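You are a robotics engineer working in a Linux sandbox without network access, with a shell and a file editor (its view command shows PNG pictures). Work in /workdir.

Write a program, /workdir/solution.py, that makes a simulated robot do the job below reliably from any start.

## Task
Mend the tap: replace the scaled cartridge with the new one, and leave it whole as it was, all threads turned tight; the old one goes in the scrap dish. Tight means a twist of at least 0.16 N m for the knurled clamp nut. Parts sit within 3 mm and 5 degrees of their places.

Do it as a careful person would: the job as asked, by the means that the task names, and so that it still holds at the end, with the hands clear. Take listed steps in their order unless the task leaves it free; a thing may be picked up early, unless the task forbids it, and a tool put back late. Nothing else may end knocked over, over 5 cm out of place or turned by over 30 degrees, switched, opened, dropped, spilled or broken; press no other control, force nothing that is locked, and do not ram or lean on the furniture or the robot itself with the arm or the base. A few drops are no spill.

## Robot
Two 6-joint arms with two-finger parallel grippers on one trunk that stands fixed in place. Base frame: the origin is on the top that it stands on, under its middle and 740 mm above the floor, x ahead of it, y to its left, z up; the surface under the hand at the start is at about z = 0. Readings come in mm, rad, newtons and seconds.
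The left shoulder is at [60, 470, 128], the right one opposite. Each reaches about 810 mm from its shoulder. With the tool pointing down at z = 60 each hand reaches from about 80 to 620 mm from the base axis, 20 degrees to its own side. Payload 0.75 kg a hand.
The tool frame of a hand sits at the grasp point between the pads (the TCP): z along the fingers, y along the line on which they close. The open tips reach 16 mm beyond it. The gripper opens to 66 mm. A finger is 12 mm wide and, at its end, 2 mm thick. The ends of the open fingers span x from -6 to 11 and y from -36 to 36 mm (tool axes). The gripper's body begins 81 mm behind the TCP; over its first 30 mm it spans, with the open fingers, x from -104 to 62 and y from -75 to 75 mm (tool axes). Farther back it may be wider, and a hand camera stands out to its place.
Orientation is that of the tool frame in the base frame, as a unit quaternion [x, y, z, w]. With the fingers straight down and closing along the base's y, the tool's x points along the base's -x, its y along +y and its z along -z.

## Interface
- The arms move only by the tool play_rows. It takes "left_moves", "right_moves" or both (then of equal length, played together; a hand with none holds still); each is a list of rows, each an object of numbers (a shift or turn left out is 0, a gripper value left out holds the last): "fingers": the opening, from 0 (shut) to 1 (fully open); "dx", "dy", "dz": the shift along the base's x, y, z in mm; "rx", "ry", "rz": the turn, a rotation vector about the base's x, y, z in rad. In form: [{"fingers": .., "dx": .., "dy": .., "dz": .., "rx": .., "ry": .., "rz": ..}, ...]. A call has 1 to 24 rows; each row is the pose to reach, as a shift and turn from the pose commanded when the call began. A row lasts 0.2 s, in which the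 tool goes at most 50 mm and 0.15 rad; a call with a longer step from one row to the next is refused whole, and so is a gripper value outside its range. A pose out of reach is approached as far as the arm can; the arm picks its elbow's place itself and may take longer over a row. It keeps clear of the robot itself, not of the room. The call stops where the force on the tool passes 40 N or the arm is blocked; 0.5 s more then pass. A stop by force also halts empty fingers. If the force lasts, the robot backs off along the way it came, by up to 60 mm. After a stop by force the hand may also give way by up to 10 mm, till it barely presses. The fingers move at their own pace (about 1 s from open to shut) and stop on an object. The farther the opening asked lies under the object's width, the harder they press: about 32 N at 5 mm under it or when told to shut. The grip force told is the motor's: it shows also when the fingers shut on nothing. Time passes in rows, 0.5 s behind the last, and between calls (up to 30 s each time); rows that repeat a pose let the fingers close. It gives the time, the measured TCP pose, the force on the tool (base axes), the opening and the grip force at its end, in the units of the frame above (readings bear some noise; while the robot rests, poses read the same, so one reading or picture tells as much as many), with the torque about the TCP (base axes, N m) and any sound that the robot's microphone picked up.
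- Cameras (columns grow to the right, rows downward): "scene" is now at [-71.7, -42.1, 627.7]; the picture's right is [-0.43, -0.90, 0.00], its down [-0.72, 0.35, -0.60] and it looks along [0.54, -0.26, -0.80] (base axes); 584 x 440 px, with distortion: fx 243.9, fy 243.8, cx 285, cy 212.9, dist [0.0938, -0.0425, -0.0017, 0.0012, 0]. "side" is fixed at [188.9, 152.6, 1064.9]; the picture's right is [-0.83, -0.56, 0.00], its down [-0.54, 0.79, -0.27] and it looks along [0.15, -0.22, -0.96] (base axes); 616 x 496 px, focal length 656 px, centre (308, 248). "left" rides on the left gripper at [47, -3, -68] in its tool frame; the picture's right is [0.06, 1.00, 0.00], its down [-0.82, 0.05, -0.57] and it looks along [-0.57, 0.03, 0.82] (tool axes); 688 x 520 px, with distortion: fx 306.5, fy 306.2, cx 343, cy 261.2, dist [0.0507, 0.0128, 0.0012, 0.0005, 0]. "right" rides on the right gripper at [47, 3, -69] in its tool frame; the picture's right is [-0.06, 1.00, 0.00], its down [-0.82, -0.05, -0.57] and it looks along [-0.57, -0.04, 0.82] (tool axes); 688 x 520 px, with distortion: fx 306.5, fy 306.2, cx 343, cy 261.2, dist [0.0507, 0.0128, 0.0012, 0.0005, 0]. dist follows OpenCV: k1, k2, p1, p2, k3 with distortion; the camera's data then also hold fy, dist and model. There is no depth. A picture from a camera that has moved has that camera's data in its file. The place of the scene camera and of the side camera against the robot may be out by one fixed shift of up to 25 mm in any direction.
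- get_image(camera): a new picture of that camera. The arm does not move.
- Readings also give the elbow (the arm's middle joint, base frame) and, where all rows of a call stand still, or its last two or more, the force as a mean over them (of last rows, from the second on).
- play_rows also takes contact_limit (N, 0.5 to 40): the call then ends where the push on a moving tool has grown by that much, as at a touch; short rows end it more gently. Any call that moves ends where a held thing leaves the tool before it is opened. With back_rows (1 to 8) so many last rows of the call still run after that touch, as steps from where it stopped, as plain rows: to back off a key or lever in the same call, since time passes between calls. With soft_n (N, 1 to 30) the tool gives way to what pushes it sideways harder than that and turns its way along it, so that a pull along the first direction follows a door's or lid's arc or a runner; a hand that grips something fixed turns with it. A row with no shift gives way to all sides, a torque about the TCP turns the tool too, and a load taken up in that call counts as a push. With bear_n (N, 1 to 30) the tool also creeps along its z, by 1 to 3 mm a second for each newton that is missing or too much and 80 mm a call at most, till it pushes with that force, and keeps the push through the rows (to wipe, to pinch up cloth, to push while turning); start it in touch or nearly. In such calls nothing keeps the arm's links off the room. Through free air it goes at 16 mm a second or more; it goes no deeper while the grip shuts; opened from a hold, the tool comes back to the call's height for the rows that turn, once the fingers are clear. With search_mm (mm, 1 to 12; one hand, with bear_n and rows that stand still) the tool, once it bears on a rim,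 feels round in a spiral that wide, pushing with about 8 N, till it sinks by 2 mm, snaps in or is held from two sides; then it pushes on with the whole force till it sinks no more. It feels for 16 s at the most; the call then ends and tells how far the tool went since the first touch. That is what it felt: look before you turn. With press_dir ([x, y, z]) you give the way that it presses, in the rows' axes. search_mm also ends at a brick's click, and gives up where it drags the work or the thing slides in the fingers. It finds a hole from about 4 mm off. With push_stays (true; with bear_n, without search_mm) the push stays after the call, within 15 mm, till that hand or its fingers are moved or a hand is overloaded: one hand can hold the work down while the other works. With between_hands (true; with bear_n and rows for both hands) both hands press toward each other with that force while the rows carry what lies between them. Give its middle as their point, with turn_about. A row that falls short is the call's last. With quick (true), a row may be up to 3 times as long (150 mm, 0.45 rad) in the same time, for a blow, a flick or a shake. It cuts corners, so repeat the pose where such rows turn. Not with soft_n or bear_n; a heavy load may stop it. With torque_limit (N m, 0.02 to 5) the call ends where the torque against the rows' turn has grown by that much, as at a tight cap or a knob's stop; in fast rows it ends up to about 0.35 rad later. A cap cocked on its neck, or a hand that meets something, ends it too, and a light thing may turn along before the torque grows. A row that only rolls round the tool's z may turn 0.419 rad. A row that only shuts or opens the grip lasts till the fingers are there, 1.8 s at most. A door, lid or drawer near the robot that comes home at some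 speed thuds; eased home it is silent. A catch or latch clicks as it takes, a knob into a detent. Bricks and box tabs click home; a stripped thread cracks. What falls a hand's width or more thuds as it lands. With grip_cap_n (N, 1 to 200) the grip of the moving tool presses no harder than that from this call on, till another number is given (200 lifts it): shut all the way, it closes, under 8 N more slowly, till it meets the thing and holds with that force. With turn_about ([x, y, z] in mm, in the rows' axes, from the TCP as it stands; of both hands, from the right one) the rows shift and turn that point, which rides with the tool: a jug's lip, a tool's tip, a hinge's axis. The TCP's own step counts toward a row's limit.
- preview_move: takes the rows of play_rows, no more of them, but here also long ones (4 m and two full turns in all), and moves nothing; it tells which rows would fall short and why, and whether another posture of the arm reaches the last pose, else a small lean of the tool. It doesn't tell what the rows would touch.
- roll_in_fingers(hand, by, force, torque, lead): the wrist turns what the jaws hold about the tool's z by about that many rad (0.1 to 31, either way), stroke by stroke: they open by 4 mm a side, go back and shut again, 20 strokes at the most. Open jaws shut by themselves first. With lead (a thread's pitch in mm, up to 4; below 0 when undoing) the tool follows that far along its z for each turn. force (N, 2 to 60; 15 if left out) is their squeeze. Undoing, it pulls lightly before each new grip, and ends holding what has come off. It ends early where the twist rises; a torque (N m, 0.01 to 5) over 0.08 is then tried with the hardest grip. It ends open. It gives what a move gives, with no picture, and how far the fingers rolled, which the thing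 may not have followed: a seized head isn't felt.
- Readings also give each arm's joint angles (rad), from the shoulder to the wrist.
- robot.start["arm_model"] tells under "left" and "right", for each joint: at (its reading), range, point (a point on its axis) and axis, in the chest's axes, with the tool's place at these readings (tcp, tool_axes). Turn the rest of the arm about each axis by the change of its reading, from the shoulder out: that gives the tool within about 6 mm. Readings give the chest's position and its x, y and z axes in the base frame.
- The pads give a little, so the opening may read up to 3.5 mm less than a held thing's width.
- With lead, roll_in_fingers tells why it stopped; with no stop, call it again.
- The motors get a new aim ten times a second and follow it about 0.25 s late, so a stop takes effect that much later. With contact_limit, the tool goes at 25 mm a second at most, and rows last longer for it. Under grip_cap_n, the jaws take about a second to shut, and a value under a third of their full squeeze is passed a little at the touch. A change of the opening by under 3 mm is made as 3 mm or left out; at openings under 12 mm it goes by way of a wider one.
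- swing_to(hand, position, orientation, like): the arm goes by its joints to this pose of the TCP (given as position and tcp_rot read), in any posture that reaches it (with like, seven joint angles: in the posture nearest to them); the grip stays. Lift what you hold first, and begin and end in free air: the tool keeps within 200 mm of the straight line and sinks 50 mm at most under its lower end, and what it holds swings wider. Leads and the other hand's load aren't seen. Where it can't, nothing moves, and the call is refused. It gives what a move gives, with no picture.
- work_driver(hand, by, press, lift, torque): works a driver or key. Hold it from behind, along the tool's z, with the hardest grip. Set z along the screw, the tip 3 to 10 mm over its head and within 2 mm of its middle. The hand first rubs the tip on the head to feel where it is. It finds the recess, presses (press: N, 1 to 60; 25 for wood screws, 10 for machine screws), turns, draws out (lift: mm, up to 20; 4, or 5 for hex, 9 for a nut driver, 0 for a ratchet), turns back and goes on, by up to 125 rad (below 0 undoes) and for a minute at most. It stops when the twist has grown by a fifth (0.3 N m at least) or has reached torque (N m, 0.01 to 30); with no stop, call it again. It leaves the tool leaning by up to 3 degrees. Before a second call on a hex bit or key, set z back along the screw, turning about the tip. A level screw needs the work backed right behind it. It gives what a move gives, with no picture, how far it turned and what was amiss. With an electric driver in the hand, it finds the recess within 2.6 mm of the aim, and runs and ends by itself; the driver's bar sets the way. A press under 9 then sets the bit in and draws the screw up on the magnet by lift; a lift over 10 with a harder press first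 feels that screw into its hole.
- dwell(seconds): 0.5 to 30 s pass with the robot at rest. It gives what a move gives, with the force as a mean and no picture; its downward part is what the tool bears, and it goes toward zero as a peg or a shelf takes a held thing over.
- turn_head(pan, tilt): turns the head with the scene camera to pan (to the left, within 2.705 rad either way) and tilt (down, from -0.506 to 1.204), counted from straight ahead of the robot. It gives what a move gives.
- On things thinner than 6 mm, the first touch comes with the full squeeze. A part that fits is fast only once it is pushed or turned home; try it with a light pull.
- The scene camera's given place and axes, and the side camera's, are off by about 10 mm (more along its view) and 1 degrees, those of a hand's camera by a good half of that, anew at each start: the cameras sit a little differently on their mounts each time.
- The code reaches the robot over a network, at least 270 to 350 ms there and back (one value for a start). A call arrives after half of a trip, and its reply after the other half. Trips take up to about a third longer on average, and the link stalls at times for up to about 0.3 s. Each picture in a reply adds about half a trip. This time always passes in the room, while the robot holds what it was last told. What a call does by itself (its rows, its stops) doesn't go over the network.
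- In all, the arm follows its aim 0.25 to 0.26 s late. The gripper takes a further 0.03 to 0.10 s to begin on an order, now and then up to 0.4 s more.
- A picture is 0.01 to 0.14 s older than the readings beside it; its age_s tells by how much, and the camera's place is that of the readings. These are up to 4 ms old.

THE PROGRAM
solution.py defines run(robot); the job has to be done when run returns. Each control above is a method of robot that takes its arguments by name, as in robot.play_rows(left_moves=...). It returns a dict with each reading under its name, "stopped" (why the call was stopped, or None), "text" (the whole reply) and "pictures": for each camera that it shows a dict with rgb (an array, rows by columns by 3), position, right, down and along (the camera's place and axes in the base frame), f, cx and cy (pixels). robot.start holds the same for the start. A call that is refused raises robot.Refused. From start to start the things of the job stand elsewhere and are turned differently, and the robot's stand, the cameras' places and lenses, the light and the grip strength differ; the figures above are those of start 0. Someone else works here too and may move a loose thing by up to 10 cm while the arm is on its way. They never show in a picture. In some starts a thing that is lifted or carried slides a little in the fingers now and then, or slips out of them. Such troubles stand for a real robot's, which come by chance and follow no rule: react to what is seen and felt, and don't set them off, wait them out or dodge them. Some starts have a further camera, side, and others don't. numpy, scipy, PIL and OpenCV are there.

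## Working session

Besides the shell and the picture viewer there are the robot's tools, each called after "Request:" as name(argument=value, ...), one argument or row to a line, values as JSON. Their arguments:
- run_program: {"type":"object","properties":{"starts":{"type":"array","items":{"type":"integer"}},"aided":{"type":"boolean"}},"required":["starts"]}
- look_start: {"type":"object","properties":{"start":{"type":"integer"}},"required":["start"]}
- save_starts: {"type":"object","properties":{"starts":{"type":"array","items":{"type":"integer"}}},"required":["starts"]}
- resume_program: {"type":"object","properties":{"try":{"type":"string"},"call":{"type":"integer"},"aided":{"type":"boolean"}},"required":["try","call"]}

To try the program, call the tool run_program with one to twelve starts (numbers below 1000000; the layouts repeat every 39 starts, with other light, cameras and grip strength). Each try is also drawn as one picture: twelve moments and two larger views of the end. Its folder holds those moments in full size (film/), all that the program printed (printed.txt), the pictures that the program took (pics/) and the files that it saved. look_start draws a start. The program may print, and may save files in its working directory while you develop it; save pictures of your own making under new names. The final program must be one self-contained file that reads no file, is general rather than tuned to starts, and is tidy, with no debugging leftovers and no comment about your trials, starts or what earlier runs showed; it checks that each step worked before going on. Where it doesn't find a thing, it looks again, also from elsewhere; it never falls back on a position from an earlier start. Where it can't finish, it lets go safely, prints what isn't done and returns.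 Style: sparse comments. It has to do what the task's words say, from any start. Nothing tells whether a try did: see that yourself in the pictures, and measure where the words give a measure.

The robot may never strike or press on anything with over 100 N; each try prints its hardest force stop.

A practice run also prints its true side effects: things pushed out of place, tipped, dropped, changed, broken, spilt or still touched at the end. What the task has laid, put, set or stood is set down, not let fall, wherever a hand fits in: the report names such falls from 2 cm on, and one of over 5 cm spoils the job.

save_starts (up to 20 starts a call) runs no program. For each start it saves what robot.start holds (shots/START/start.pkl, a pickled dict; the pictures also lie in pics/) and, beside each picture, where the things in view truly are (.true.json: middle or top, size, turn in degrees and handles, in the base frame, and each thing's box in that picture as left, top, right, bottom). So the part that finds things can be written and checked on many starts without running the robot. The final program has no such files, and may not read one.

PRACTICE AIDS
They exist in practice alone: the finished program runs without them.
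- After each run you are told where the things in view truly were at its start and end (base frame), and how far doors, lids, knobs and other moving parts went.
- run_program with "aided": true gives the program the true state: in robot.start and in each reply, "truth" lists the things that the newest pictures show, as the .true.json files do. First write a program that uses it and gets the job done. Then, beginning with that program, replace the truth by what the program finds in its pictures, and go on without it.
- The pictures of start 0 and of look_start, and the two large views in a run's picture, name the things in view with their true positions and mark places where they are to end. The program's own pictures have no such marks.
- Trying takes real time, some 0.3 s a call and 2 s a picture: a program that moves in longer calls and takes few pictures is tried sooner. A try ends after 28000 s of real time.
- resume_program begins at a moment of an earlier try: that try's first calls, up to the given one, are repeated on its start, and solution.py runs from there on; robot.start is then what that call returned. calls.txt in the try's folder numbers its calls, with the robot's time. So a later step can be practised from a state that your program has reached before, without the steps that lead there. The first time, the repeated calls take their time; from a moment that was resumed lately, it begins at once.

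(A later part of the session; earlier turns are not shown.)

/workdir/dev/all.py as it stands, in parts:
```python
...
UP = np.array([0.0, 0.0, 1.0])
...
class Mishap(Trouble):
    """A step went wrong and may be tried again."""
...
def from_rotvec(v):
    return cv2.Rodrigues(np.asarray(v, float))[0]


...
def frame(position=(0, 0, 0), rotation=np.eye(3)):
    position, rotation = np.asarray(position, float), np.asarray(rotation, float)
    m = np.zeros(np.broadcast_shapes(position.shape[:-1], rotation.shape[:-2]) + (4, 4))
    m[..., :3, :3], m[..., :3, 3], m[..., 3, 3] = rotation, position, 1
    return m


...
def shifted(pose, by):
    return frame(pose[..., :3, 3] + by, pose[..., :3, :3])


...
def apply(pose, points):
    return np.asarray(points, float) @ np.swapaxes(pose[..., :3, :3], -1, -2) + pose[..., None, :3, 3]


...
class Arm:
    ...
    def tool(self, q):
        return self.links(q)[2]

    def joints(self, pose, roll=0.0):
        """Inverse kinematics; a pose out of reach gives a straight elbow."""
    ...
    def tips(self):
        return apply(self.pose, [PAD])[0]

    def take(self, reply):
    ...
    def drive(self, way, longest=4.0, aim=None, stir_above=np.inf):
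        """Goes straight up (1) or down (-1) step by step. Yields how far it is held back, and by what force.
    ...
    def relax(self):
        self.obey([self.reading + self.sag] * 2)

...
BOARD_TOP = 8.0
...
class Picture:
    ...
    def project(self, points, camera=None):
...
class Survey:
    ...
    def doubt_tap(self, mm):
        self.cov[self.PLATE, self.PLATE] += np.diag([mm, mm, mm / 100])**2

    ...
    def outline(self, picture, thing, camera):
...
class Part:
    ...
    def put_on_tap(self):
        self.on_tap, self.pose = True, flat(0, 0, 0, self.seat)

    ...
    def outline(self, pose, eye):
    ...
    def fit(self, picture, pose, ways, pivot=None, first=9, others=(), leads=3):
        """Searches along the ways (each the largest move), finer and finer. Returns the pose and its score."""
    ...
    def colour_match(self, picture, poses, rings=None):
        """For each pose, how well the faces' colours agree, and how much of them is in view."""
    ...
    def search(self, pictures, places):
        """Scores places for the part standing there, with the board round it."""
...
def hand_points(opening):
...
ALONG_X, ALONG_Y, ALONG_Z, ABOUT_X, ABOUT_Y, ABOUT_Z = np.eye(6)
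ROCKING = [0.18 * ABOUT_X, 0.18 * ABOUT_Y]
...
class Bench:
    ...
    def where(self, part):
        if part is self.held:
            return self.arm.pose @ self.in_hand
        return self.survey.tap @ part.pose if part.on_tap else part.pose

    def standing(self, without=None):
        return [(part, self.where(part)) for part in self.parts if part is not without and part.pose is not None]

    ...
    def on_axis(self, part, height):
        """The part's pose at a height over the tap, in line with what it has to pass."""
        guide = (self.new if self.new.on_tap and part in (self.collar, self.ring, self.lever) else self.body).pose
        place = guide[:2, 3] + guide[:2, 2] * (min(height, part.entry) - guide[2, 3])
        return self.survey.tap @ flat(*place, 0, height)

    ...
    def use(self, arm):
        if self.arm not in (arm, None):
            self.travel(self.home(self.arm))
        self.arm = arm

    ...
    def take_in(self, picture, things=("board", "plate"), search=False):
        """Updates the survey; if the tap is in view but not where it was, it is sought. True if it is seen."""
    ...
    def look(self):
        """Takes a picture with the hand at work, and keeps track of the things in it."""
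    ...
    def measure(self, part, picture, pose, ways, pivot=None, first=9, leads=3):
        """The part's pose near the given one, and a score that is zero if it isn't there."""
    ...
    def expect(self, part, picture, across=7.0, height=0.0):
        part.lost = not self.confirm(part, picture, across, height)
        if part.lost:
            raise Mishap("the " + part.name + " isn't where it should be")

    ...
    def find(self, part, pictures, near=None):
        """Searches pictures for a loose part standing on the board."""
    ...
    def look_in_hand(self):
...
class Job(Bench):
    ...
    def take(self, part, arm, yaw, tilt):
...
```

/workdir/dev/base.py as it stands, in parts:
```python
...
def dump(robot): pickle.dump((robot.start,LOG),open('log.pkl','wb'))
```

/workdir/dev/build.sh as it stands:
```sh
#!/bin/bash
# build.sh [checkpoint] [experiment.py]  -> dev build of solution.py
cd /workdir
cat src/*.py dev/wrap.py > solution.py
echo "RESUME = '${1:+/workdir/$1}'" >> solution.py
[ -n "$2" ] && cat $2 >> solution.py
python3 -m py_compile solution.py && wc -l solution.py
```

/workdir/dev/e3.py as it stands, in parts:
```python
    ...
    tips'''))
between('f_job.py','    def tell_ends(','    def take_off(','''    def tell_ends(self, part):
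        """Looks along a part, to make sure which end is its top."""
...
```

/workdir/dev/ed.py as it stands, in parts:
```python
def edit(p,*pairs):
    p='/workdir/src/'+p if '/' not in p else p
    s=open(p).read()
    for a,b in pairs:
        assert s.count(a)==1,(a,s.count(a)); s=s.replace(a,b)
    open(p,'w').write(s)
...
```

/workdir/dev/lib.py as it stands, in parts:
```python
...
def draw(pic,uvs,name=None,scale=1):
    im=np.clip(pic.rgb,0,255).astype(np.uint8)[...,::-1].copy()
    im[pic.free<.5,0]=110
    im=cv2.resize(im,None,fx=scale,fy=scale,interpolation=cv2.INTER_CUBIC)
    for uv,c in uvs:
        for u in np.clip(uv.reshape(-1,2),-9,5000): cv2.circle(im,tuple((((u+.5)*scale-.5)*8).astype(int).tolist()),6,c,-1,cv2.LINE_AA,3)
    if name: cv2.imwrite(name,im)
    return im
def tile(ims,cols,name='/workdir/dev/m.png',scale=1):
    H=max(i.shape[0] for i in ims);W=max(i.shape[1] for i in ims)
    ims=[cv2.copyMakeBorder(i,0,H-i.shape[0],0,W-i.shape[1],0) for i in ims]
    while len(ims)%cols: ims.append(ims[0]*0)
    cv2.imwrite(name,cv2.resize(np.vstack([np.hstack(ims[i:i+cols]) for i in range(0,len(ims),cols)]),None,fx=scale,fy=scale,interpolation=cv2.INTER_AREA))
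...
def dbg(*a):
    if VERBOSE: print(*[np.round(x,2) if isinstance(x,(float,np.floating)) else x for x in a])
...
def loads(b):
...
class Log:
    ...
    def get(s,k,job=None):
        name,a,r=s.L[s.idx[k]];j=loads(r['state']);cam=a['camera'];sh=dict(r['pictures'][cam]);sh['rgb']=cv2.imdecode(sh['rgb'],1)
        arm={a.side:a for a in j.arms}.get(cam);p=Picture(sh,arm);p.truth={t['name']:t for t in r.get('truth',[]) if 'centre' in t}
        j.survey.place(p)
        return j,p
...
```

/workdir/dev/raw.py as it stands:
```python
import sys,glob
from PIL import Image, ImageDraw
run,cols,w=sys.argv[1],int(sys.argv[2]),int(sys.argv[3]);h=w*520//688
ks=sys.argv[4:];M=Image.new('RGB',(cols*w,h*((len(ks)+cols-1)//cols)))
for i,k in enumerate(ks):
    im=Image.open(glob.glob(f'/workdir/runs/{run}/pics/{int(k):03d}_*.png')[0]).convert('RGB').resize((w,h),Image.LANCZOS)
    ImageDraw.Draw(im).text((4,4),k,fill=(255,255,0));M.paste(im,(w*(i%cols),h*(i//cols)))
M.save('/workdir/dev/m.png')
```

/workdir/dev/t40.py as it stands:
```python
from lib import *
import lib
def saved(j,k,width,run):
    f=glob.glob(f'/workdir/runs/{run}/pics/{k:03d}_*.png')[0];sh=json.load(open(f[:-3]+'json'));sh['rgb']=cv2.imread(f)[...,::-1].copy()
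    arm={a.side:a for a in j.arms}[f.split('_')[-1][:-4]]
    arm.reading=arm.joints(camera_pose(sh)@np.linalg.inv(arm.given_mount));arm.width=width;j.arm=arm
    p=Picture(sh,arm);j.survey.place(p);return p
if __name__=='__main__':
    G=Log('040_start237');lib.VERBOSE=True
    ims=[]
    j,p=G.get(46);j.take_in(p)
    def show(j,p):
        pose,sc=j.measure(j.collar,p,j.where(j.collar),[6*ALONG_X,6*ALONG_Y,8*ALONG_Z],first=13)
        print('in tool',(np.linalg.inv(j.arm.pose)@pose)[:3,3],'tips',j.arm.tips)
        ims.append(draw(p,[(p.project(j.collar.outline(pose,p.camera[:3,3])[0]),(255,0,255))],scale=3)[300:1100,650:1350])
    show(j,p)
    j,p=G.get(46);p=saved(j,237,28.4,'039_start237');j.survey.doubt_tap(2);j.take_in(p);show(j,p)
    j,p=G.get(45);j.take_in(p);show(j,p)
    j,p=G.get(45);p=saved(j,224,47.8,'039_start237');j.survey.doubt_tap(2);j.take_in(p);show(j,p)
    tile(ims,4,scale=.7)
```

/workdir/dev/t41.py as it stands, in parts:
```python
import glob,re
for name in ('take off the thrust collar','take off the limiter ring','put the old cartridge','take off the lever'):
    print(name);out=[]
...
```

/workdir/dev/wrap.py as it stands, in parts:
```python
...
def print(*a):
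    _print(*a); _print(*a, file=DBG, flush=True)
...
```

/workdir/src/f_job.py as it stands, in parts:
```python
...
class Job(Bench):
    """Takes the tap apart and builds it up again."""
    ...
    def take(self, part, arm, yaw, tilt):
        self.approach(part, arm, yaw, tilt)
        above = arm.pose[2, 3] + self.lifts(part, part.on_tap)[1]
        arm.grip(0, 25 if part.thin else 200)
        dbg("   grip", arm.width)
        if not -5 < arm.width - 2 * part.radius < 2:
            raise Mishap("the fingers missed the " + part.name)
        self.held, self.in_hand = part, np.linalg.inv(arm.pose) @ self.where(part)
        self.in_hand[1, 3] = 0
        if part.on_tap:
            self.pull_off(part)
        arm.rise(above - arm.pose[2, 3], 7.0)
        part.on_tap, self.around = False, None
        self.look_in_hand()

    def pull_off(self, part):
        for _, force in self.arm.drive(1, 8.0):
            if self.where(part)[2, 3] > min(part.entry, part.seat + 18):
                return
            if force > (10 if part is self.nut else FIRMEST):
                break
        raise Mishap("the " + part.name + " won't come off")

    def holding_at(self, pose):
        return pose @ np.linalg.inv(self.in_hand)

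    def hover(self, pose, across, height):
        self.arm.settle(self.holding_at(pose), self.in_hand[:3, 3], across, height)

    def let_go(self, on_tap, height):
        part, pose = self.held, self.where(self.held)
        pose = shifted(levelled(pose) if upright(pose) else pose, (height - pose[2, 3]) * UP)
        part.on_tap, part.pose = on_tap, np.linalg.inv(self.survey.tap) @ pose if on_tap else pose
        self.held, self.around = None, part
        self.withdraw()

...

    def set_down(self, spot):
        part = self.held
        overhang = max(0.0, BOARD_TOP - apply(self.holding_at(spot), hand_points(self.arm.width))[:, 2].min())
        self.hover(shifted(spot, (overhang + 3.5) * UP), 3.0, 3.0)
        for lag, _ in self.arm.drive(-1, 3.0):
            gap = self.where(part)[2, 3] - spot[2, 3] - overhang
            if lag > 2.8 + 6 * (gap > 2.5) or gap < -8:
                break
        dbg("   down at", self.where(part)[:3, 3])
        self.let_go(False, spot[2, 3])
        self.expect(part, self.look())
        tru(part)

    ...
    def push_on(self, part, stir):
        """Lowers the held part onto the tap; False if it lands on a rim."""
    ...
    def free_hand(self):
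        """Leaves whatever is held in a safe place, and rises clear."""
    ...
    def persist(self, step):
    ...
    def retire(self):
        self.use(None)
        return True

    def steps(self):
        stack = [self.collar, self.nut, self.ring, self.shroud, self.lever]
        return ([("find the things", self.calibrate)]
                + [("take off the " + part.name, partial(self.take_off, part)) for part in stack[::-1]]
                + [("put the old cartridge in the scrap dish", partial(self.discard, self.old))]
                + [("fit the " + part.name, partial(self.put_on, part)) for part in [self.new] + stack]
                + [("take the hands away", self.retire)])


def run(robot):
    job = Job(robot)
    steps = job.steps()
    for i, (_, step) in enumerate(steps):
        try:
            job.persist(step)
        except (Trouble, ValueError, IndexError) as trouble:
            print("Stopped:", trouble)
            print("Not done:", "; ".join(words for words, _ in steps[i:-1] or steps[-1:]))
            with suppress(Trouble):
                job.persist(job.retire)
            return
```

```bash
cd /workdir/dev; cat > t42.py <<'E'
from lib import *
rows=[]
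for d in sorted(glob.glob('/workdir/runs/0[234]*/log.pkl.00')):
    run=d.split('/')[-2]
    if run<'025': continue
    G=Log(run);prev=G.start;out=[]
    for i,(name,k,r) in enumerate(G.L):
        if name=='play_rows':
            side='left' if 'left_moves' in k else 'right';m=k[side+'_moves']
            if m[0].get('fingers')==0 and len(m)==3:
                dp=np.array(r[side+'_position'])-prev[side+'_position'];w=r[side+'_gripper_width']
                dq=(np.array(r[side+'_joint angles'])-prev[side+'_joint angles'])[[0,1,3,4,5,6]]*1e3
                rows.append((run,i+1,w,prev[side+'_position'][2],dp,dq))
        if 'left_position' in r: prev=r
pickle.dump(rows,open('grips.pkl','wb'))
dz=np.array([r[4][2] for r in rows]);print(len(dz),np.percentile(dz,[0,1,5,25,50,75,95,99,100]))
for r in rows:
    if abs(r[4][2])>1.5: print(*r)
E
python3 t42.py; cd ..; python3 dev/raw.py 039_start259 3 600 053 055 066
```

```text
516 [-4.1  -2.6  -1.62 -0.5  -0.1   0.    0.3   1.3   3.4 ]
027_start103 340 45.4 138.2 [ 0.4  0.6 -2. ] [  0.   0.   7.   0. -10.   2.]
027_start112 44 45.8 180.4 [-1.   0.2 -2.1] [ 2. -1.  9.  1. -7. -5.]
027_start47 96 28.5 166.6 [ 0.1 -0.7 -2. ] [  2.   0.   7.  -2. -11.   2.]
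027_start47 180 28.5 153.7 [ 0.2  0.2 -1.6] [ 0.  0.  3.  0. -6. -2.]
027_start47 310 27.6 31.7 [-0.1  0.7 -1.8] [  0.   0.   7.  -4. -11.   4.]
027_start62 90 28.0 168.2 [-0.3 -0.5 -1.8] [ 0.  0.  7.  0. -3.  0.]
027_start62 177 28.0 153.9 [-0.3 -0.3 -3.4] [ 0.  0. 13.  0. -9.  0.]
029_start111 247 28.5 46.9 [-0.6 -0.6 -2.2] [-2.  5.  0.  4.  4. -1.]
030_start127 183 27.4 151.3 [-0.9  0.5 -2.9] [0. 7. 0. 2. 6. 4.]
030_start127 333 44.5 39.7 [-0.8  0.8 -4.1] [ 0.  8. -2.  0.  3. -2.]
030_start145 95 28.5 170.8 [-0.5  0.4 -2.6] [ 0. -3. 15.  2. -9. -2.]
030_start150 182 27.7 154.2 [0.6 1.2 2.7] [-2. -4. -2. -2.  5.  0.]
030_start151 450 45.3 29.2 [-0.9 -0.3 -3.9] [ 3.  8. -4. -3.  3.  0.]
031_start150 49 27.5 27.7 [-0.8  1.7 -2.1] [ 0.  2.  2. -3.  2. -2.]
031_start150 385 27.6 26.7 [-0.3 -0.2 -1.6] [ 0.  0.  5.  0. -5.  0.]
032_start111 9 29.0 28.2 [ 0.1 -1.3 -3. ] [ 0.  9. -7. -2. 13.  3.]
033_start159 255 28.4 49.3 [ 0.   0.8 -2.6] [ 0.  0.  9. -3. -7.  3.]
033_start159 478 50.5 54.8 [-0.7 -0.7 -1.8] [ 2.  3.  0.  4.  2. -7.]
033_start189 264 28.6 28.8 [-0.5 -0.1 -1.6] [ 2.  3.  2. -5. -4. -2.]
033_start46 362 45.0 140.7 [ 0.2 -0.4  2. ] [ 0.  0. -7.  0.  3.  0.]
033_start48 386 45.5 138.5 [ 0.   0.2 -1.7] [-2.  3.  0.  2.  0.  0.]
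033_start50 92 28.8 167.1 [ 0.3  0.5 -2.6] [ -4.  -2.  11.   3. -11.  -4.]
033_start50 498 47.2 29.2 [-1.   1.  -2.5] [ 0.  7.  0.  0.  5. -1.]
033_start51 435 28.1 28.4 [-0.3  0.5 -1.8] [ 0.  0.  5.  0. -5.  0.]
033_start51 494 47.1 31.8 [-1.4  1.3 -2.5] [ 0.  0. 10.  0. -9.  0.]
033_start52 271 27.5 27.2 [1.4 0.  3.2] [ 0. -5.  0. -5. -2.  0.]
033_start52 307 44.2 39.8 [ 0.1 -0.7 -1.7] [  2.   0.   7.  -2. -10.  -2.]
036_start200 154 44.2 139.1 [-0.3 -0.7  3.4] [  2.   0. -12.   0.   9.   0.]
036_start228 139 44.5 136.9 [ 1.1 -0.1 -2. ] [ -2.   0.   7.  -2. -10.   1.]
036_start228 162 44.8 142.3 [-0.3 -0.4 -1.8] [ 0.  0.  6.  2. -5.  0.]
036_start228 234 28.3 48.6 [-0.5 -0.2 -2.2] [-2.  0.  9.  0. -7.  0.]
036_start228 391 27.9 27.6 [-1.6  0.4 -2.2] [ 3.  1.  3. -2. -7. -4.]
036_start228 441 50.2 55.0 [-0.2 -0.1 -1.8] [ 0.  6.  0. -2.  0. -3.]
```

View /workdir/dev/m.png

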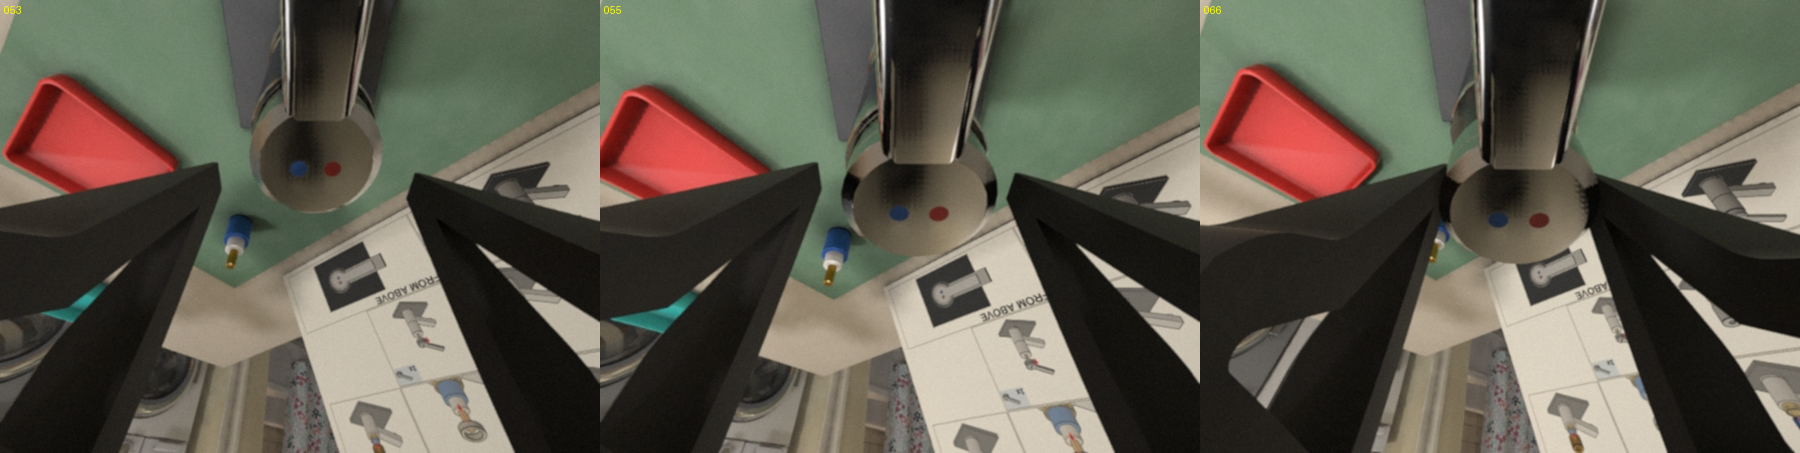

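```bash
cd /workdir; python3 dev/raw.py 039_start259 3 600 073 077 080; cat runs/039_start259/pics/066_left.json runs/039_start259/pics/073_left.json | cut -c1-150; grep -l "left the tool" runs/*/printed.txt | tr '\n' ' '; for f in runs/03[459]*/printed.txt; do echo "$f: $(cut -c14-70 $f | tr '\n' '|' | cut -c1-260)"; done
```

```text
{"position": [304.7, 35.0, 264.0], "right": [0.6687, 0.7408, -0.0644], "down": [0.5754, -0.4606, 0.6758], "along": [0.471, -0.4889, -0.7342], "f": 306
runs/009_start0/printed.txt runs/027_start111/printed.txt runs/030_start150/printed.txt runs/035_start228/printed.txt runs/039_start240/printed.txt runs/039_start242/printed.txt runs/039_start244/printed.txt runs/039_start259/printed.txt runs/034_start53/printed.txt: 
runs/034_start54/printed.txt: 
runs/034_start55/printed.txt: 
runs/034_start56/printed.txt:  the limiter ring has been moved|
runs/034_start57/printed.txt: 
runs/034_start58/printed.txt: 
runs/034_start60/printed.txt:  the clamp nut has slid in the fingers|
runs/034_start63/printed.txt:  the clamp nut has been moved|
runs/034_start65/printed.txt:  the lever has been moved|
runs/034_start66/printed.txt: 
runs/035_start200/printed.txt:  the lever isn't in its place| the lever isn't in its place|
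runs/035_start223/printed.txt: 
runs/035_start228/printed.txt:  the right arm was held back| the right arm was held back| the right arm was held back| the right arm was held back| the right arm was held back| the shroud has slid in the fingers| the shroud isn't where it should be| the right arm stopped: stopped in row 14 
runs/035_start229/printed.txt: 
runs/035_start68/printed.txt: 
runs/035_start69/printed.txt: 
runs/035_start70/printed.txt: 
runs/035_start71/printed.txt:  the thrust collar isn't where it should be|
runs/035_start74/printed.txt: 
runs/035_start75/printed.txt: 
runs/035_start76/printed.txt: 
runs/035_start77/printed.txt: 
runs/039_start234/printed.txt: 
runs/039_start235/printed.txt: 
runs/039_start236/printed.txt:  the shroud has slid in the fingers|
runs/039_start237/printed.txt:  the thrust collar isn't seen between the fingers| the left arm was held back| the left arm was held back| the left arm was held back| the left hand can't reach there| the left hand can't reach there| the left hand can't reach there| the left hand can't reach 
runs/039_start240/printed.txt:  the right arm stopped: stopped in row 5 (right hand): th| the lever isn't in its place|
runs/039_start242/printed.txt:  the left arm stopped: stopped in row 14 (left hand): the|
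runs/039_start244/printed.txt:  the left arm stopped: stopped in row 9 (left hand): the | the limiter ring isn't where it should be|
runs/039_start254/printed.txt: 
runs/039_start256/printed.txt: 
runs/039_start257/printed.txt:  the shroud isn't where it should be|
runs/039_start259/printed.txt:  the left arm stopped: stopped in row 11 (left hand): the|lever was not found|e off the lever; take off the shroud; take off the limite|
runs/039_start267/printed.txt: 
```

View /workdir/dev/m.png

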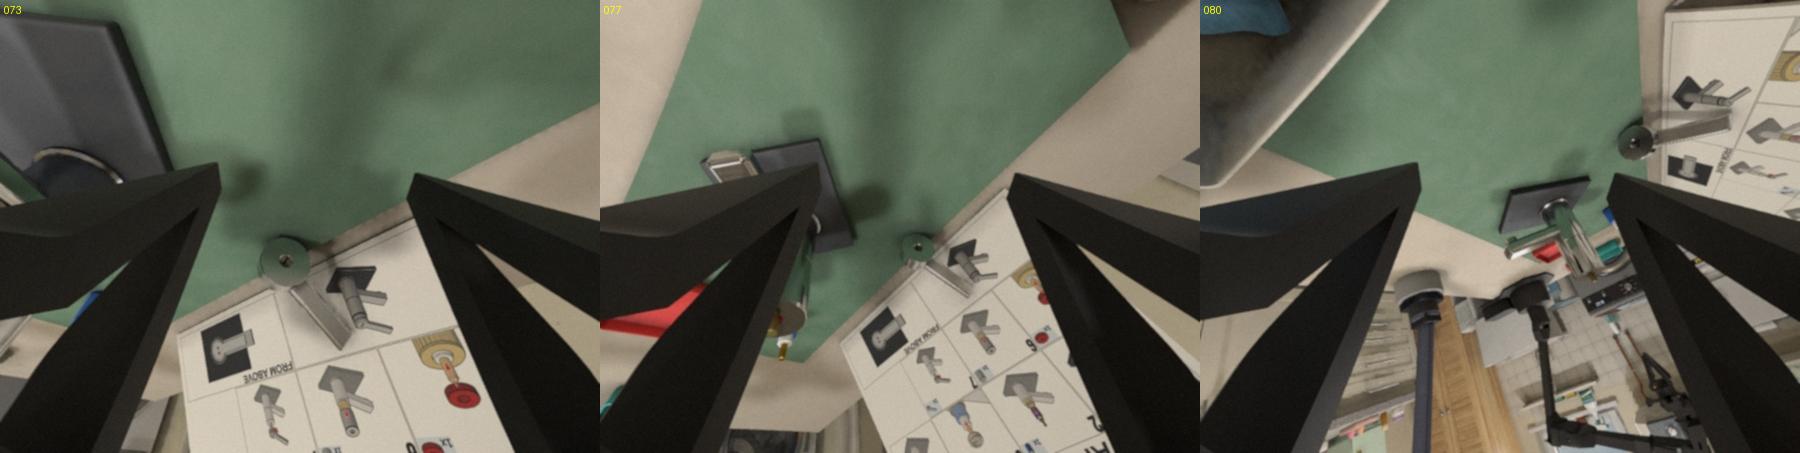

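```bash
cd /workdir/dev; cat > t43.py <<'E'
from lib import *
rows=[]
for d in sorted(glob.glob('/workdir/runs/0[234]*/log.pkl.00')):
    run=d.split('/')[-2]
    if run<'027': continue
    G=Log(run);j=None;last={}
    for i,(name,k,r) in enumerate(G.L):
        if name=='get_image': j=loads(r['state']);A={a.side:a for a in j.arms}
        elif name=='play_rows' and j:
            side='left' if 'left_moves' in k else 'right';m=k[side+'_moves'];a=A[side];q0=a.reading.copy();z0=a.tool(q0)[2,3];F0=a.force
            l=m[-1];a.command=frame(a.command[:3,3]+[l['dx'],l['dy'],l['dz']],from_rotvec([l['rx'],l['ry'],l['rz']])@a.command[:3,:3]);a.take(r)
            if m[0].get('fingers')==0 and len(m)==3:
                rows.append((run,i+1,a.width,z0,a.tool(a.reading)[2,3]-z0,1e3*(a.joints(a.command,q0[5])-q0),1e3*(a.reading-q0),last.get(side),a.sag*1e3,a.force-F0))
            last[side]=1e3*(a.reading-q0)
        else: j=None
pickle.dump(rows,open('grips.pkl','wb'))
np.set_printoptions(precision=0)
for r in rows:
    if abs(r[4])>2.05: print(r[0],r[1],r[2],round(r[3]),'dz %.1f'%r[4],'lead',r[5][[1,2,4]],'lead-sag',(r[5]-r[8])[[1,2,4]],'dq',r[6][[1,2,4]],'before',r[7][[1,2,4]],'dF',r[9])
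for jn in (1,2,4):
    L=np.array([(r[5]-r[8])[jn] for r in rows]);D=np.array([r[6][jn] for r in rows])
    print(jn,'lead>0',(L>2).sum(),np.percentile(D[L>2],[0,5,50,95,100]),'lead<0',(L<-2).sum(),np.percentile(D[L<-2],[0,5,50,95,100]))
E
python3 t43.py
```

```text
027_start112 44 45.8 180 dz -2.1 lead [-30.  -0.  -4.] lead-sag [-10.   5.  -2.] dq [-1.  8. -8.] before [-0. 13. -8.] dF [ 1.  2. -1.]
027_start62 177 28.0 154 dz -3.4 lead [ -9.   6. -13.] lead-sag [  7.  16. -13.] dq [ -0.  12. -10.] before [ 3.  0. -0.] dF [ 0. -2. -1.]
029_start111 247 28.5 47 dz -2.2 lead [-8. -5. -2.] lead-sag [13.  5. -2.] dq [ 4. -1.  4.] before [ 0.  0. -4.] dF [-6. -6. -2.]
030_start127 183 27.4 151 dz -2.9 lead [-4. -3.  1.] lead-sag [ 9.  6. -3.] dq [ 7. -0.  6.] before [ 2.  5. -7.] dF [-2.  4. -4.]
030_start127 333 44.5 40 dz -4.1 lead [-9.  1. -5.] lead-sag [13.  5. -2.] dq [ 8. -2.  3.] before [ 2.  2. -4.] dF [ 1. -2. -2.]
030_start145 95 28.5 171 dz -2.6 lead [-40.  15. -16.] lead-sag [-8. 10. -4.] dq [-3. 15. -9.] before [ -1.  13. -10.] dF [-14.  15.  -5.]
030_start150 182 27.7 154 dz 2.7 lead [-35.  -6.  -1.] lead-sag [-12.   2.   0.] dq [-4. -2.  5.] before [ -3.  14. -15.] dF [-13.  21.  -7.]
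030_start151 450 45.3 29 dz -3.9 lead [-8. -1. -3.] lead-sag [13.  5. -2.] dq [ 9. -3.  3.] before [  0.  20. -21.] dF [5. 5. 1.]
031_start150 49 27.5 28 dz -2.1 lead [-3. -1. -2.] lead-sag [10.  5. -1.] dq [2. 3. 2.] before [ 4.  2. -6.] dF [-4.  6. -2.]
032_start111 9 29.0 28 dz -3.0 lead [-9. -2.  1.] lead-sag [ 21. -13.  11.] dq [ 9. -8. 12.] before [ -2.  17. -20.] dF [ -3. -13.  -3.]
033_start159 255 28.4 49 dz -2.6 lead [-12.   5.  -3.] lead-sag [14.  5. -2.] dq [-0.  9. -7.] before [  6.   5. -12.] dF [ 1. -2.  1.]
033_start50 92 28.8 167 dz -2.6 lead [-33.   5.  -9.] lead-sag [-10.  10.  -8.] dq [ -2.  12. -11.] before [ 1.  5. -3.] dF [ 1. -3. -2.]
033_start50 498 47.2 29 dz -2.5 lead [-0. -6.  1.] lead-sag [10.  5. -2.] dq [ 6. -1.  5.] before [ 4.  1. -7.] dF [-9.  6. -2.]
033_start51 494 47.1 32 dz -2.5 lead [-7.  5. -8.] lead-sag [10.  5. -2.] dq [-1. 11. -8.] before [ 4.  0. -5.] dF [-4.  4. -3.]
033_start52 271 27.5 27 dz 3.2 lead [-50.   3.  -8.] lead-sag [-24.   8.  -4.] dq [-6. -0. -2.] before [-5. -2.  8.] dF [ 8. -9.  6.]
036_start200 154 44.2 139 dz 3.4 lead [-27.  -6.  -2.] lead-sag [-2.  2.  2.] dq [  0. -12.   9.] before [-0.  3. 13.] dF [  9. -16.  10.]
036_start228 234 28.3 49 dz -2.2 lead [-8.  3. -7.] lead-sag [11.  9. -5.] dq [-0.  8. -8.] before [ 5.  1. -6.] dF [ 3. -1. -0.]
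036_start228 391 27.9 28 dz -2.2 lead [-10.  -2.   0.] lead-sag [12.  8. -1.] dq [ 2.  4. -6.] before [ 3.  1. -2.] dF [ -2. -10.  -2.]
1 lead>0 241 [-1. -0.  0.  3.  9.] lead<0 164 [-10.  -6.  -1.   0.   1.]
2 lead>0 327 [-3. -1.  0. 11. 18.] lead<0 68 [-8. -4.  0.  7. 11.]
4 lead>0 122 [-9. -4.  0.  8. 13.] lead<0 247 [-17. -10.  -2.   2.   6.]
```

```bash
cd /workdir/dev; cat > t44.py <<'E'
from lib import *
from t40 import saved
import re
def both(j,p):
    under=j.where(j.collar)@frame((j.old.seat-j.collar.seat)*UP)
    a=j.old.fit(p,under,[3*ALONG_X,3*ALONG_Y,7*ALONG_Z],None,9,j.standing(j.old));b=j.old.fit(p,j.where(j.old),ROCKING,None,9,j.standing(j.old))
    return '%.2f/%.2f %.2f/%.2f'%(a[1],j.old.colour_match(p,a[0])[0],b[1],j.old.colour_match(p,b[0])[0]),a[0],b[0]
out=[]
for f in sorted(glob.glob('/workdir/runs/0[234]*/dbg.txt')):
    run=f.split('/')[-2];t=open(f).read();i=t.find('take off the thrust collar')
    if run<'027' or i<0: continue
    k=int(re.search(r'p(\d+) +in hand',t[i:]).group(1))
    j,p=Log(run).get(k);j.take_in(p);out.append(run[9:]+': '+both(j,p)[0])
print(' | '.join(out))
ims=[]
for k in (237,239):
    j,p=Log('040_start237').get(46);p=saved(j,k,28.4,'039_start237');j.survey.doubt_tap(2);j.take_in(p);s,a,b=both(j,p);print(s,(np.linalg.inv(j.arm.pose)@a)[:3,3])
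    ims.append(draw(p,[(p.project(j.old.outline(a,p.camera[:3,3])[0]),(255,0,255)),(p.project(j.old.outline(b,p.camera[:3,3])[0]),(0,255,255))],scale=2)[100:800,400:950])
tile(ims,2)
E
python3 t44.py
```

```text
103: 0.37/0.25 0.59/0.66 | 111: 0.29/0.28 0.61/0.75 | 112: 0.34/0.28 0.64/0.72 | 47: 0.34/0.30 0.57/0.79 | 62: 0.47/0.35 0.61/0.88 | 111: 0.33/0.30 0.60/0.75 | 122: 0.36/0.21 0.61/0.69 | 127: 0.31/0.30 0.63/0.88 | 137: 0.42/0.19 0.64/0.63 | 145: 0.34/0.30 0.62/0.68 | 150: 0.26/0.23 0.62/0.72 | 151: 0.35/0.33 0.61/0.74 | 159: 0.37/0.31 0.56/0.95 | 189: 0.29/0.30 0.65/0.74 | 43: 0.38/0.16 0.64/0.60 | 46: 0.34/0.20 0.58/0.58 | 48: 0.31/0.30 0.55/0.72 | 50: 0.36/0.25 0.60/0.86 | 51: 0.40/0.31 0.63/0.71 | 52: 0.35/0.26 0.64/0.78 | 200: 0.37/0.19 0.62/0.72 | 228: 0.33/0.23 0.58/0.73 | 237: 0.36/0.30 0.59/0.73 | 259: 0.41/0.20 0.62/0.67
0.50/0.84 0.42/0.73 [ 6.74 -0.07 52.36]
0.50/0.83 0.41/0.72 [ 6.77  0.01 52.31]
```

```bash
cd /workdir; cat dev/ed.py; cat > /tmp/e.py <<'E'
import sys; sys.path.insert(0,'/workdir/dev')
def edit(f,a,b):
    p='/workdir/src/'+f;s=open(p).read();assert s.count(a)==1,(s.count(a),a);open(p,'w').write(s.replace(a,b))
edit('f_job.py','''            raise Mishap("the fingers missed the " + part.name)
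        self.held, self.in_hand = part, np.linalg.inv(arm.pose) @ self.where(part)
''','''            raise Mishap("the fingers missed the " + part.name)
        on_cartridge = part is self.collar and part.on_tap
        if on_cartridge and arm.tips[2] < self.where(part)[2, 3] + 1.5:
            raise Mishap("the fingers reach past the thrust collar")
        self.held, self.in_hand = part, np.linalg.inv(arm.pose) @ self.where(part)
''')
edit('f_job.py','''        part.on_tap, self.around = False, None
        self.look_in_hand()
''','''        part.on_tap, self.around = False, None
        if on_cartridge:
            self.check_cartridge(self.new if self.new.on_tap else self.old)
        self.look_in_hand()

    def check_cartridge(self, part):
        """If the cartridge has come out along with the collar, both go back in."""
        picture, hanging = self.look(), self.where(self.collar) @ frame((part.seat - self.collar.seat) * UP)
        pose, score = self.measure(part, picture, hanging, [3 * ALONG_X, 3 * ALONG_Y, 7 * ALONG_Z])
        if score <= 0.9 * self.measure(part, picture, self.where(part), ROCKING)[1]:
            return
        self.collar.put_on_tap()
        self.held, self.in_hand = part, np.linalg.inv(self.arm.pose) @ pose
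        for _ in range(4):
            self.hover(self.on_axis(part, part.entry + 10), 1.5, 4.0)
            self.look_in_hand()
            if self.push_on(part, stir=True):
                self.let_go(True, max(self.where(part)[2, 3], part.seat))
                break
            self.arm.relax()
        raise Mishap("the cartridge came out with the thrust collar")
''')
edit('f_job.py','''    def set_down(self, spot):
        part = self.held
        overhang = max(0.0, BOARD_TOP - apply(self.holding_at(spot), hand_points(self.arm.width))[:, 2].min())
        self.hover(shifted(spot, (overhang + 3.5) * UP), 3.0, 3.0)
        for lag, _ in self.arm.drive(-1, 3.0):
            gap = self.where(part)[2, 3] - spot[2, 3] - overhang
            if lag > 2.8 + 6 * (gap > 2.5) or gap < -8:
                break
        dbg("   down at", self.where(part)[:3, 3])
        self.let_go(False, spot[2, 3])
        self.expect(part, self.look())
''','''    def feel_down(self, floor):
        """Lowers the held part till it touches, which it should at the given height."""
        for lag, force in self.arm.drive(-1, 3.0):
            gap = self.where(self.held)[2, 3] - floor
            if lag > 2.8 + 6 * (gap > 2.5 and force < 12) or gap < -8:
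                break
        dbg("   down at", self.where(self.held)[:3, 3])

    def set_down(self, spot, doubt=3.5):
        part = self.held
        overhang = max(0.0, BOARD_TOP - apply(self.holding_at(spot), hand_points(self.arm.width))[:, 2].min())
        self.hover(shifted(spot, (overhang + doubt) * UP), 3.0, 3.0)
        self.feel_down(spot[2, 3] + overhang)
        self.let_go(False, spot[2, 3])
        self.expect(part, self.look())
''')
edit('f_job.py','''                self.look_in_hand()
            self.set_down(spot)
        elif''','''                self.look_in_hand()
            self.set_down(spot, doubt=45.0)
        elif''')
edit('f_job.py','''        self.use(None)
        return True
''','''        self.use(None)
        return True

    def give_up(self):
        """Takes the hands away; what can't be brought to a safe place is set down where it is."""
        with suppress(Trouble, self.robot.Refused):
            self.free_hand()
        if self.held:
            with suppress(Trouble, self.robot.Refused):
                self.feel_down(BOARD_TOP)
                self.let_go(False, BOARD_TOP)
        with suppress(Trouble):
            self.persist(self.retire)
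''')
edit('f_job.py','''            with suppress(Trouble):
                job.persist(job.retire)
            return''','''            job.give_up()
            return''')
E
python3 /tmp/e.py; cat > dev/x41.py <<'E'
LAST = 7
_take = Job.take
N = [0]
def _t(job, part, arm, yaw, tilt):
    if part is job.collar and N[0] < 2:
        N[0] += 1
        if N[0] == 1:
            part.tip = 0
            try: return _take(job, part, arm, yaw, tilt)
            finally: part.tip = 3.5
        _ap = job.approach
        def ap(*a):
            part.tip = -1.0
            _ap(*a); part.tip = 3.5; part.pose[2, 3] = arm.tips[2] - 4.5
        Job.approach, old = (lambda s, *a: ap(*a)), Job.approach
        try: return _take(job, part, arm, yaw, tilt)
        finally: Job.approach = old
    return _take(job, part, arm, yaw, tilt)
Job.take = _t
E
ls runs/040_start237/ck*; dev/build.sh runs/040_start237/ck05_177.pkl dev/x41.py
```

```text
def edit(p,*pairs):
    p='/workdir/src/'+p if '/' not in p else p
    s=open(p).read()
    for a,b in pairs:
        assert s.count(a)==1,(a,s.count(a)); s=s.replace(a,b)
    open(p,'w').write(s)
def between(p,a,b,new):
    p='/workdir/src/'+p if '/' not in p else p
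    s=open(p).read();i=s.index(a);j=s.index(b,i+1) if b else len(s)
    open(p,'w').write(s[:i]+new+s[j:])
runs/040_start237/ck00_0.pkl
runs/040_start237/ck01_38.pkl
runs/040_start237/ck02_62.pkl
runs/040_start237/ck03_85.pkl
runs/040_start237/ck04_108.pkl
runs/040_start237/ck05_177.pkl
1900 solution.py
```

Request:
resume_program(
  try="040_start237",
  call=177,
  aided=true,
)

```text
start 237: the program ran to its end; ended at 602 s after 130 calls; force stops 0; side effects: none; picture: runs/041_start237/film.png
truly, at the start (base frame, mm): mixer tap body middle [385.0, 88.0, 62.0], turned -62.0 degrees; new cartridge middle [336.0, -75.0, 45.0], turned -24.0 degrees; chrome shroud middle [400.0, 59.0, 129.0], turned -62.0 degrees; tap lever middle [383.0, 91.0, 179.0], turned -62.0 degrees; scrap dish top [240.0, -179.0, 12.0], turned -94.0 degrees; scrap dish middle [240.0, -179.0, 19.0], turned -94.0 degrees; green work board middle [337.0, 65.0, 4.0], turned -94.0 degrees; leaflet middle [635.0, 50.0, 133.0], turned -90.0 degrees
truly, at the end (base frame, mm): mixer tap body middle [384.0, 88.0, 62.0], turned -62.0 degrees; new cartridge middle [336.0, -75.0, 45.0], turned -24.0 degrees; thrust collar middle [228.0, 300.0, 12.0], turned -58.0 degrees; heat limiter ring middle [266.0, 206.0, 12.0], turned -64.0 degrees; knurled clamp nut middle [346.0, 275.0, 29.0], turned 142.0 degrees; chrome shroud middle [465.0, 250.0, 39.0], turned -63.0 degrees; tap lever middle [207.0, 75.0, 27.0], turned -61.0 degrees; scaled cartridge middle [240.0, -179.0, 49.0], turned -61.0 degrees; scrap dish top [240.0, -179.0, 12.0], turned -94.0 degrees; scrap dish middle [240.0, -179.0, 19.0], turned -94.0 degrees; green work board middle [337.0, 65.0,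 4.0], turned -94.0 degrees; peg middle [225.0, -450.0, 8.0], turned -100.0 degrees; blue pyjama top middle [360.0, 542.0, 36.0], its own corners (two of the hem, then the upper outer ends) [[355.0, 621.0, 5.0], [364.0, 549.0, 5.0], [261.0, 492.0, 5.0], [436.0, 596.0, 5.0]], the middle of its top edge [338.0, 458.0, 9.0], 20% lying open; peg tray middle [340.0, -460.0, 15.0], turned -90.0 degrees; washing tub middle [350.0, 545.0, 42.0], turned 180.0 degrees; leaflet middle [635.0, 50.0, 133.0], turned -90.0 degrees
Trying again: the fingers reach past the thrust collar
Trying again: the cartridge came out with the thrust collar
Trying again: the thrust collar isn't where it should be
real 448 cpu 13 calls 130 pics 24 t 601
```

```bash
cd /workdir; grep -v -E ' look | settle' runs/041_start237/dbg.txt | cut -c1-165 | sed -n 8,95p
```

```text
Trying again: the fingers reach past the thrust collar
 187 p2   == 5 take off the thrust collar t 382 real 28
 187 p2    plan thrust collar park left [-50.11   4.  ] [229.47 297.84   8.  ]
 189 p3      measure thrust collar outline 0.66 colour 0.83 [-0.23  0.31  0.  ] tilt [0. 0.] spin 0.0 at [403.7   59.05 134.  ]
 189 p3         T thrust collar [400.  59.] z [134.0, 142.0] yaw -60.0 tilt 1
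 192 p4      measure thrust collar outline 0.57 colour 0.66 [ 0.4  -0.57  0.  ] tilt [0. 0.] spin 0.0 at [403.97  58.79 134.  ]
 192 p4         T thrust collar [400.  59.] z [134.0, 142.0] yaw -60.0 tilt 1
 194 p4      grip 28.6
 195 p4         drive lag 3.87 res -2.46 went 0.13 miss [ 0.08 -0.18] z 149.46 F [-10.9  14.2  -3.2] 28.6 poppop
 196 p4         drive lag 8.83 res 7.28 went 2.04 miss [ 0.17 -0.74] z 151.5 F [-13.8  17.  -13.9] 28.6 poppop
 197 p4         drive lag 12.24 res 2.89 went 0.09 miss [-0.29  0.19] z 151.6 F [ 0.2  0.5 -5. ] 28.6 poppop
 198 p4         drive lag 15.81 res 9.53 went 3.43 miss [-0.18  0.09] z 155.02 F [ -8.8  12.1 -14.8] 28.6 poppop
 199 p4         drive lag 19.32 res 4.99 went -0.01 miss [-0.39  0.38] z 155.01 F [-2.8  2.8 -7.9] 28.6 poppop
 200 p4         drive lag 22.31 res 9.54 went 4.01 miss [-0.51  0.69] z 159.03 F [ -2.4   4.8 -12.8] 28.6 poppop
 201 p4         drive lag 24.01 res 9.54 went 1.8 miss [-0.79  0.67] z 160.83 F [ -2.3   3.  -12.5] 28.6 poppop
 202 p4         drive lag 15.05 res 2.85 went 12.46 miss [-1.25  1.68] z 173.28 F [ 0.1 -1.2 -4.7] 28.6 poppop
 204 p5      measure old cartridge outline 0.51 colour 0.84 [ 0.15 -0.04  5.37] tilt [-0.48  0.78] spin 0.0 at [404.21  57.71 145.67]
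 204 p5      measure old cartridge outline 0.41 colour 0.69 [0. 0. 0.] tilt [-13.99  13.45] spin 0.0 at [403.17  60.04  98.  ]
 208 p6      measure old cartridge outline 0.49 colour 0.83 [-0.32  0.46  0.27] tilt [ 0.43 -0.36] spin 0.0 at [402.41  60.91 125.72]
 208 p6      measure old cartridge outline 0.53 colour 0.84 [-1.49  1.68 -1.32] tilt [ 3.4  -3.88] spin 0.0 at [400.92  62.59 124.4 ]
 208 p6      measure old cartridge outline 0.53 colour 0.84 [-0.01  0.02 -0.02] tilt [ 3.42 -3.91] spin 0.0 at [400.9   62.61 124.38]
 208 p6      in hand [ 9.08  0.22 52.01] [-8.75 -0.26] width 28.6
 208 p6         T old cartridge [399.  61.] z [125.0, 200.0] yaw -62.0 tilt 2
 213 p6         drive lag 0.18 res -3.73 went 1.82 miss [-0.25  0.43] z 170.21 F [ 6.2 -7.3  0.4] 28.6 poppop
 214 p6         drive lag 1.19 res -3.18 went 0.99 miss [0.31 0.59] z 169.22 F [ 10.2 -13.4   2.6] 28.6 poppop
 215 p6         drive lag 2.01 res -3.68 went 1.18 miss [-0.15  0.23] z 168.04 F [ 11.6 -14.7   2.5] 28.6 poppop
 216 p6         drive lag 2.83 res -2.71 went 1.18 miss [1.22 2.15] z 166.86 F [  9.1 -12.3   2.7] 28.6 poppop
 217 p6         drive lag 2.29 res -3.62 went 2.54 miss [ 0.62 -1.23] z 164.32 F [  9.1 -12.1   1.7] 28.6 poppop
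 218 p6         drive lag 2.87 res -4.56 went 1.42 miss [-0.04 -0.64] z 162.91 F [ 5.7 -8.4 -0.4] 28.6 poppop
 219 p6         drive lag 4.85 res -3.73 went 0.02 miss [-0.08 -0.68] z 162.89 F [ 3.  -3.3 -0.8] 28.6 poppop
 220 p6         drive lag 8.85 res -1.4 went -0.0 miss [-0.08 -0.68] z 162.89 F [ 3.8 -4.4  1.9] 28.6 poppop
 221 p6         drive lag 12.88 res -1.64 went -0.02 miss [-0.05 -0.61] z 162.91 F [-1.8  3.  -0.4] 28.6 poppop
 222 p6         drive lag 16.8 res 5.21 went 0.07 miss [ 0.04 -0.72] z 162.83 F [ 7.  -9.9 10.1] 28.6 poppop
 223 p6         drive lag 18.63 res 6.24 went 2.17 miss [ 0.26 -0.67] z 160.66 F [  8.7 -11.9  11.7] 28.6 poppop
 224 p6         drive lag 21.54 res -0.24 went 0.58 miss [ 0.58 -0.89] z 160.08 F [-4.9  6.1  0.1] 28.6 poppop
 225 p6         drive lag 24.01 res 8.26 went 1.53 miss [ 0.75 -0.89] z 158.54 F [ 5.1 -6.8 12.4] 28.6 poppop
 226 p6         drive lag 25.01 res 10.99 went 2.5 miss [ 0.59 -0.77] z 156.05 F [ 6.5 -9.3 15.8] 28.6 poppop
 227 p6         drive lag 26.84 res 11.7 went 1.67 miss [ 0.62 -0.81] z 154.37 F [ 6.1 -5.9 15.9] 28.6 poppop
 228 p6         drive lag 30.12 res 9.35 went 0.22 miss [ 0.59 -0.68] z 154.15 F [-2.8  4.3 10.6] 28.6 poppop
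 229 p6         drive lag 31.32 res 13.09 went 2.8 miss [ 0.54 -0.75] z 151.35 F [ 3.5 -5.5 16.9] 28.6 poppop
 230 p6         drive lag 33.35 res 15.24 went 1.48 miss [ 0.23 -0.48] z 149.88 F [ 6.9 -6.4 19.7] 28.6 poppop
Trying again: the cartridge came out with the thrust collar
 233 p6   == 5 take off the thrust collar t 460 real 211
 233 p6    plan thrust collar park left [-125.08    0.  ] [229.48 297.83   8.  ]
 235 p7      measure thrust collar outline 0.62 colour 0.35 [5.28 8.05 0.  ] tilt [0. 0.] spin 0.0 at [408.87  68.4  134.  ]
Trying again: the thrust collar isn't where it should be
 235 p7   == 5 take off the thrust collar t 464 real 217
 236 p8      measure thrust collar outline 0.56 colour 0.83 [ 0.    0.   -3.69] tilt [-12.85  13.02] spin 0.0 at [403.57  60.34 137.31]
 236 p8    plan thrust collar park left [-50.02   4.  ] [229.53 297.88   8.  ]
 238 p9      measure thrust collar outline 0.68 colour 0.83 [-1.92  1.92  0.  ] tilt [0. 0.] spin 0.0 at [401.22  61.9  137.31]
 238 p9         T thrust collar [398.  61.] z [134.0, 144.0] yaw -59.0 tilt 4
 242 p10     measure thrust collar outline 0.52 colour 0.78 [ 0.33 -0.09  0.  ] tilt [0. 0.] spin 0.0 at [401.35  61.75 137.31]
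 242 p10        T thrust collar [398.  61.] z [134.0, 144.0] yaw -59.0 tilt 4
 244 p10     grip 28.1
 245 p10        drive lag 3.91 res -3.73 went 0.09 miss [-0.01 -0.08] z 157.32 F [-3.5  4.1  0.6] 28.1 poppop
 246 p10        drive lag 5.0 res -0.32 went 5.91 miss [ 0.31 -0.34] z 163.23 F [-1.5  1.7 -2.2] 28.1 poppop
 247 p10        drive lag 2.0 res 0.7 went 6.49 miss [-0.05 -0.1 ] z 169.72 F [-9.6 10.8 -6. ] 28.1 poppop
 249 p11     measure old cartridge outline 0.32 colour 0.36 [ 0.1   0.35 -2.33] tilt [-0.09  0.11] spin 0.0 at [401.49  63.25 146.6 ]
 249 p11     measure old cartridge outline 0.55 colour 0.73 [0. 0. 0.] tilt [-2.3   1.97] spin 0.0 at [403.16  60.57  98.  ]
 250 p12     measure thrust collar outline 0.56 colour 0.9 [ 0.05  0.22 -2.66] tilt [-0.09  0.1 ] spin 0.0 at [401.45  63.21 182.17]
 250 p12     measure thrust collar outline 0.56 colour 0.9 [ 0.04 -0.04  0.01] tilt [-0.42  0.5 ] spin 0.0 at [401.49  63.17 182.18]
 250 p12     measure thrust collar outline 0.56 colour 0.9 [ 0.06 -0.08 -0.06] tilt [-0.42  0.5 ] spin 0.0 at [401.51  63.13 182.11]
 250 p12     in hand [ 2.74  0.18 22.44] [-3.78  0.16] width 28.1
 250 p12        T thrust collar [398.  63.] z [181.0, 191.0] yaw -59.0 tilt 4
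 252 p13     measure thrust collar outline 0.61 colour 1.0 [-0.33  0.18  0.52] tilt [-0.96  0.62] spin 0.0 at [232.29 294.73  94.5 ]
 252 p13     measure thrust collar outline 0.61 colour 0.91 [ 0.4  -0.43 -0.61] tilt [-1.97  1.81] spin 0.0 at [232.69 294.3   93.88]
 252 p13     measure thrust collar outline 0.61 colour 0.91 [ 0.46 -0.53 -0.79] tilt [-2.19  2.06] spin 0.0 at [232.75 294.21  93.71]
 252 p13     in hand [ 3.05  0.04 21.89] [-3.78  0.16] width 28.1
 252 p13        T thrust collar [231. 296.] z [93.0, 104.0] yaw -58.0 tilt 5
 255 p13        drive lag 0.85 res 2.42 went 2.15 miss [-0.78  0.25] z 31.88 F [ 0.9 -1.4  4.9] 28.1 poppop
 256 p13        drive lag 1.6 res 11.81 went 2.25 miss [-1.09  0.49] z 29.63 F [ 0.2 -0.5 14.3] 28.1 poppop
 257 p13        drive lag 4.65 res 17.29 went -0.06 miss [-1.12  0.5 ] z 29.69 F [-2.6  2.4 19.1] 28.1 poppop
 257 p13     down at [229.97 298.83   7.64]
 261 p14     measure thrust collar outline 0.79 colour 1.0 [-0.49  0.33  0.  ] tilt [0. 0.] spin 0.0 at [229.48 299.16   8.  ]
 261 p14        T thrust collar [228. 300.] z [8.0, 16.0] yaw -58.0 tilt 0
 261 p14  == 6 put the old cartridge in the scrap dish t 510 real 297
 261 p14   plan old cartridge park left [9.89 0.  ] [207.87 -46.48   8.  ]
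 263 p15     measure old cartridge outline 0.63 colour 0.99 [0. 0. 0.] tilt [-2.23  2.92] spin 0.0 at [402.76  59.15  98.  ]
 263 p15        T old cartridge [398.  61.] z [98.0, 174.0] yaw -62.0 tilt 4
 266 p16     measure old cartridge outline 0.54 colour 0.93 [0. 0. 0.] tilt [-1.88  2.89] spin 0.0 at [402.61  59.56  98.  ]
 266 p16        T old cartridge [398.  61.] z [98.0, 174.0] yaw -62.0 tilt 4
 267 p16     grip 29.2
 268 p16        drive lag 3.91 res -0.59 went 0.09 miss [-0.05  0.03] z 139.29 F [-12.   15.5  -5.2] 29.2 poppop
 269 p16        drive lag 9.4 res 0.66 went 1.5 miss [-0.1   0.02] z 140.8 F [-6.4  7.1 -4.5] 29.2 poppop
 270 p16        drive lag 12.91 res -3.06 went -0.0 miss [-0.34  0.26] z 140.79 F [-2.3  3.1  0.3] 29.2 poppop
 271 p16        drive lag 11.89 res 7.51 went 8.01 miss [-0.25  0.77] z 148.81 F [-11.6  14.4 -13.2] 29.2 poppop
 272 p16        drive lag 15.3 res 8.86 went 0.09 miss [-0.25  0.77] z 148.9 F [ -6.3   7.6 -12.8] 29.2 poppop
 273 p16        drive lag 11.09 res 3.77 went 11.21 miss [-1.19  1.44] z 160.11 F [-1.7  3.7 -6.6] 29.2 poppop
```

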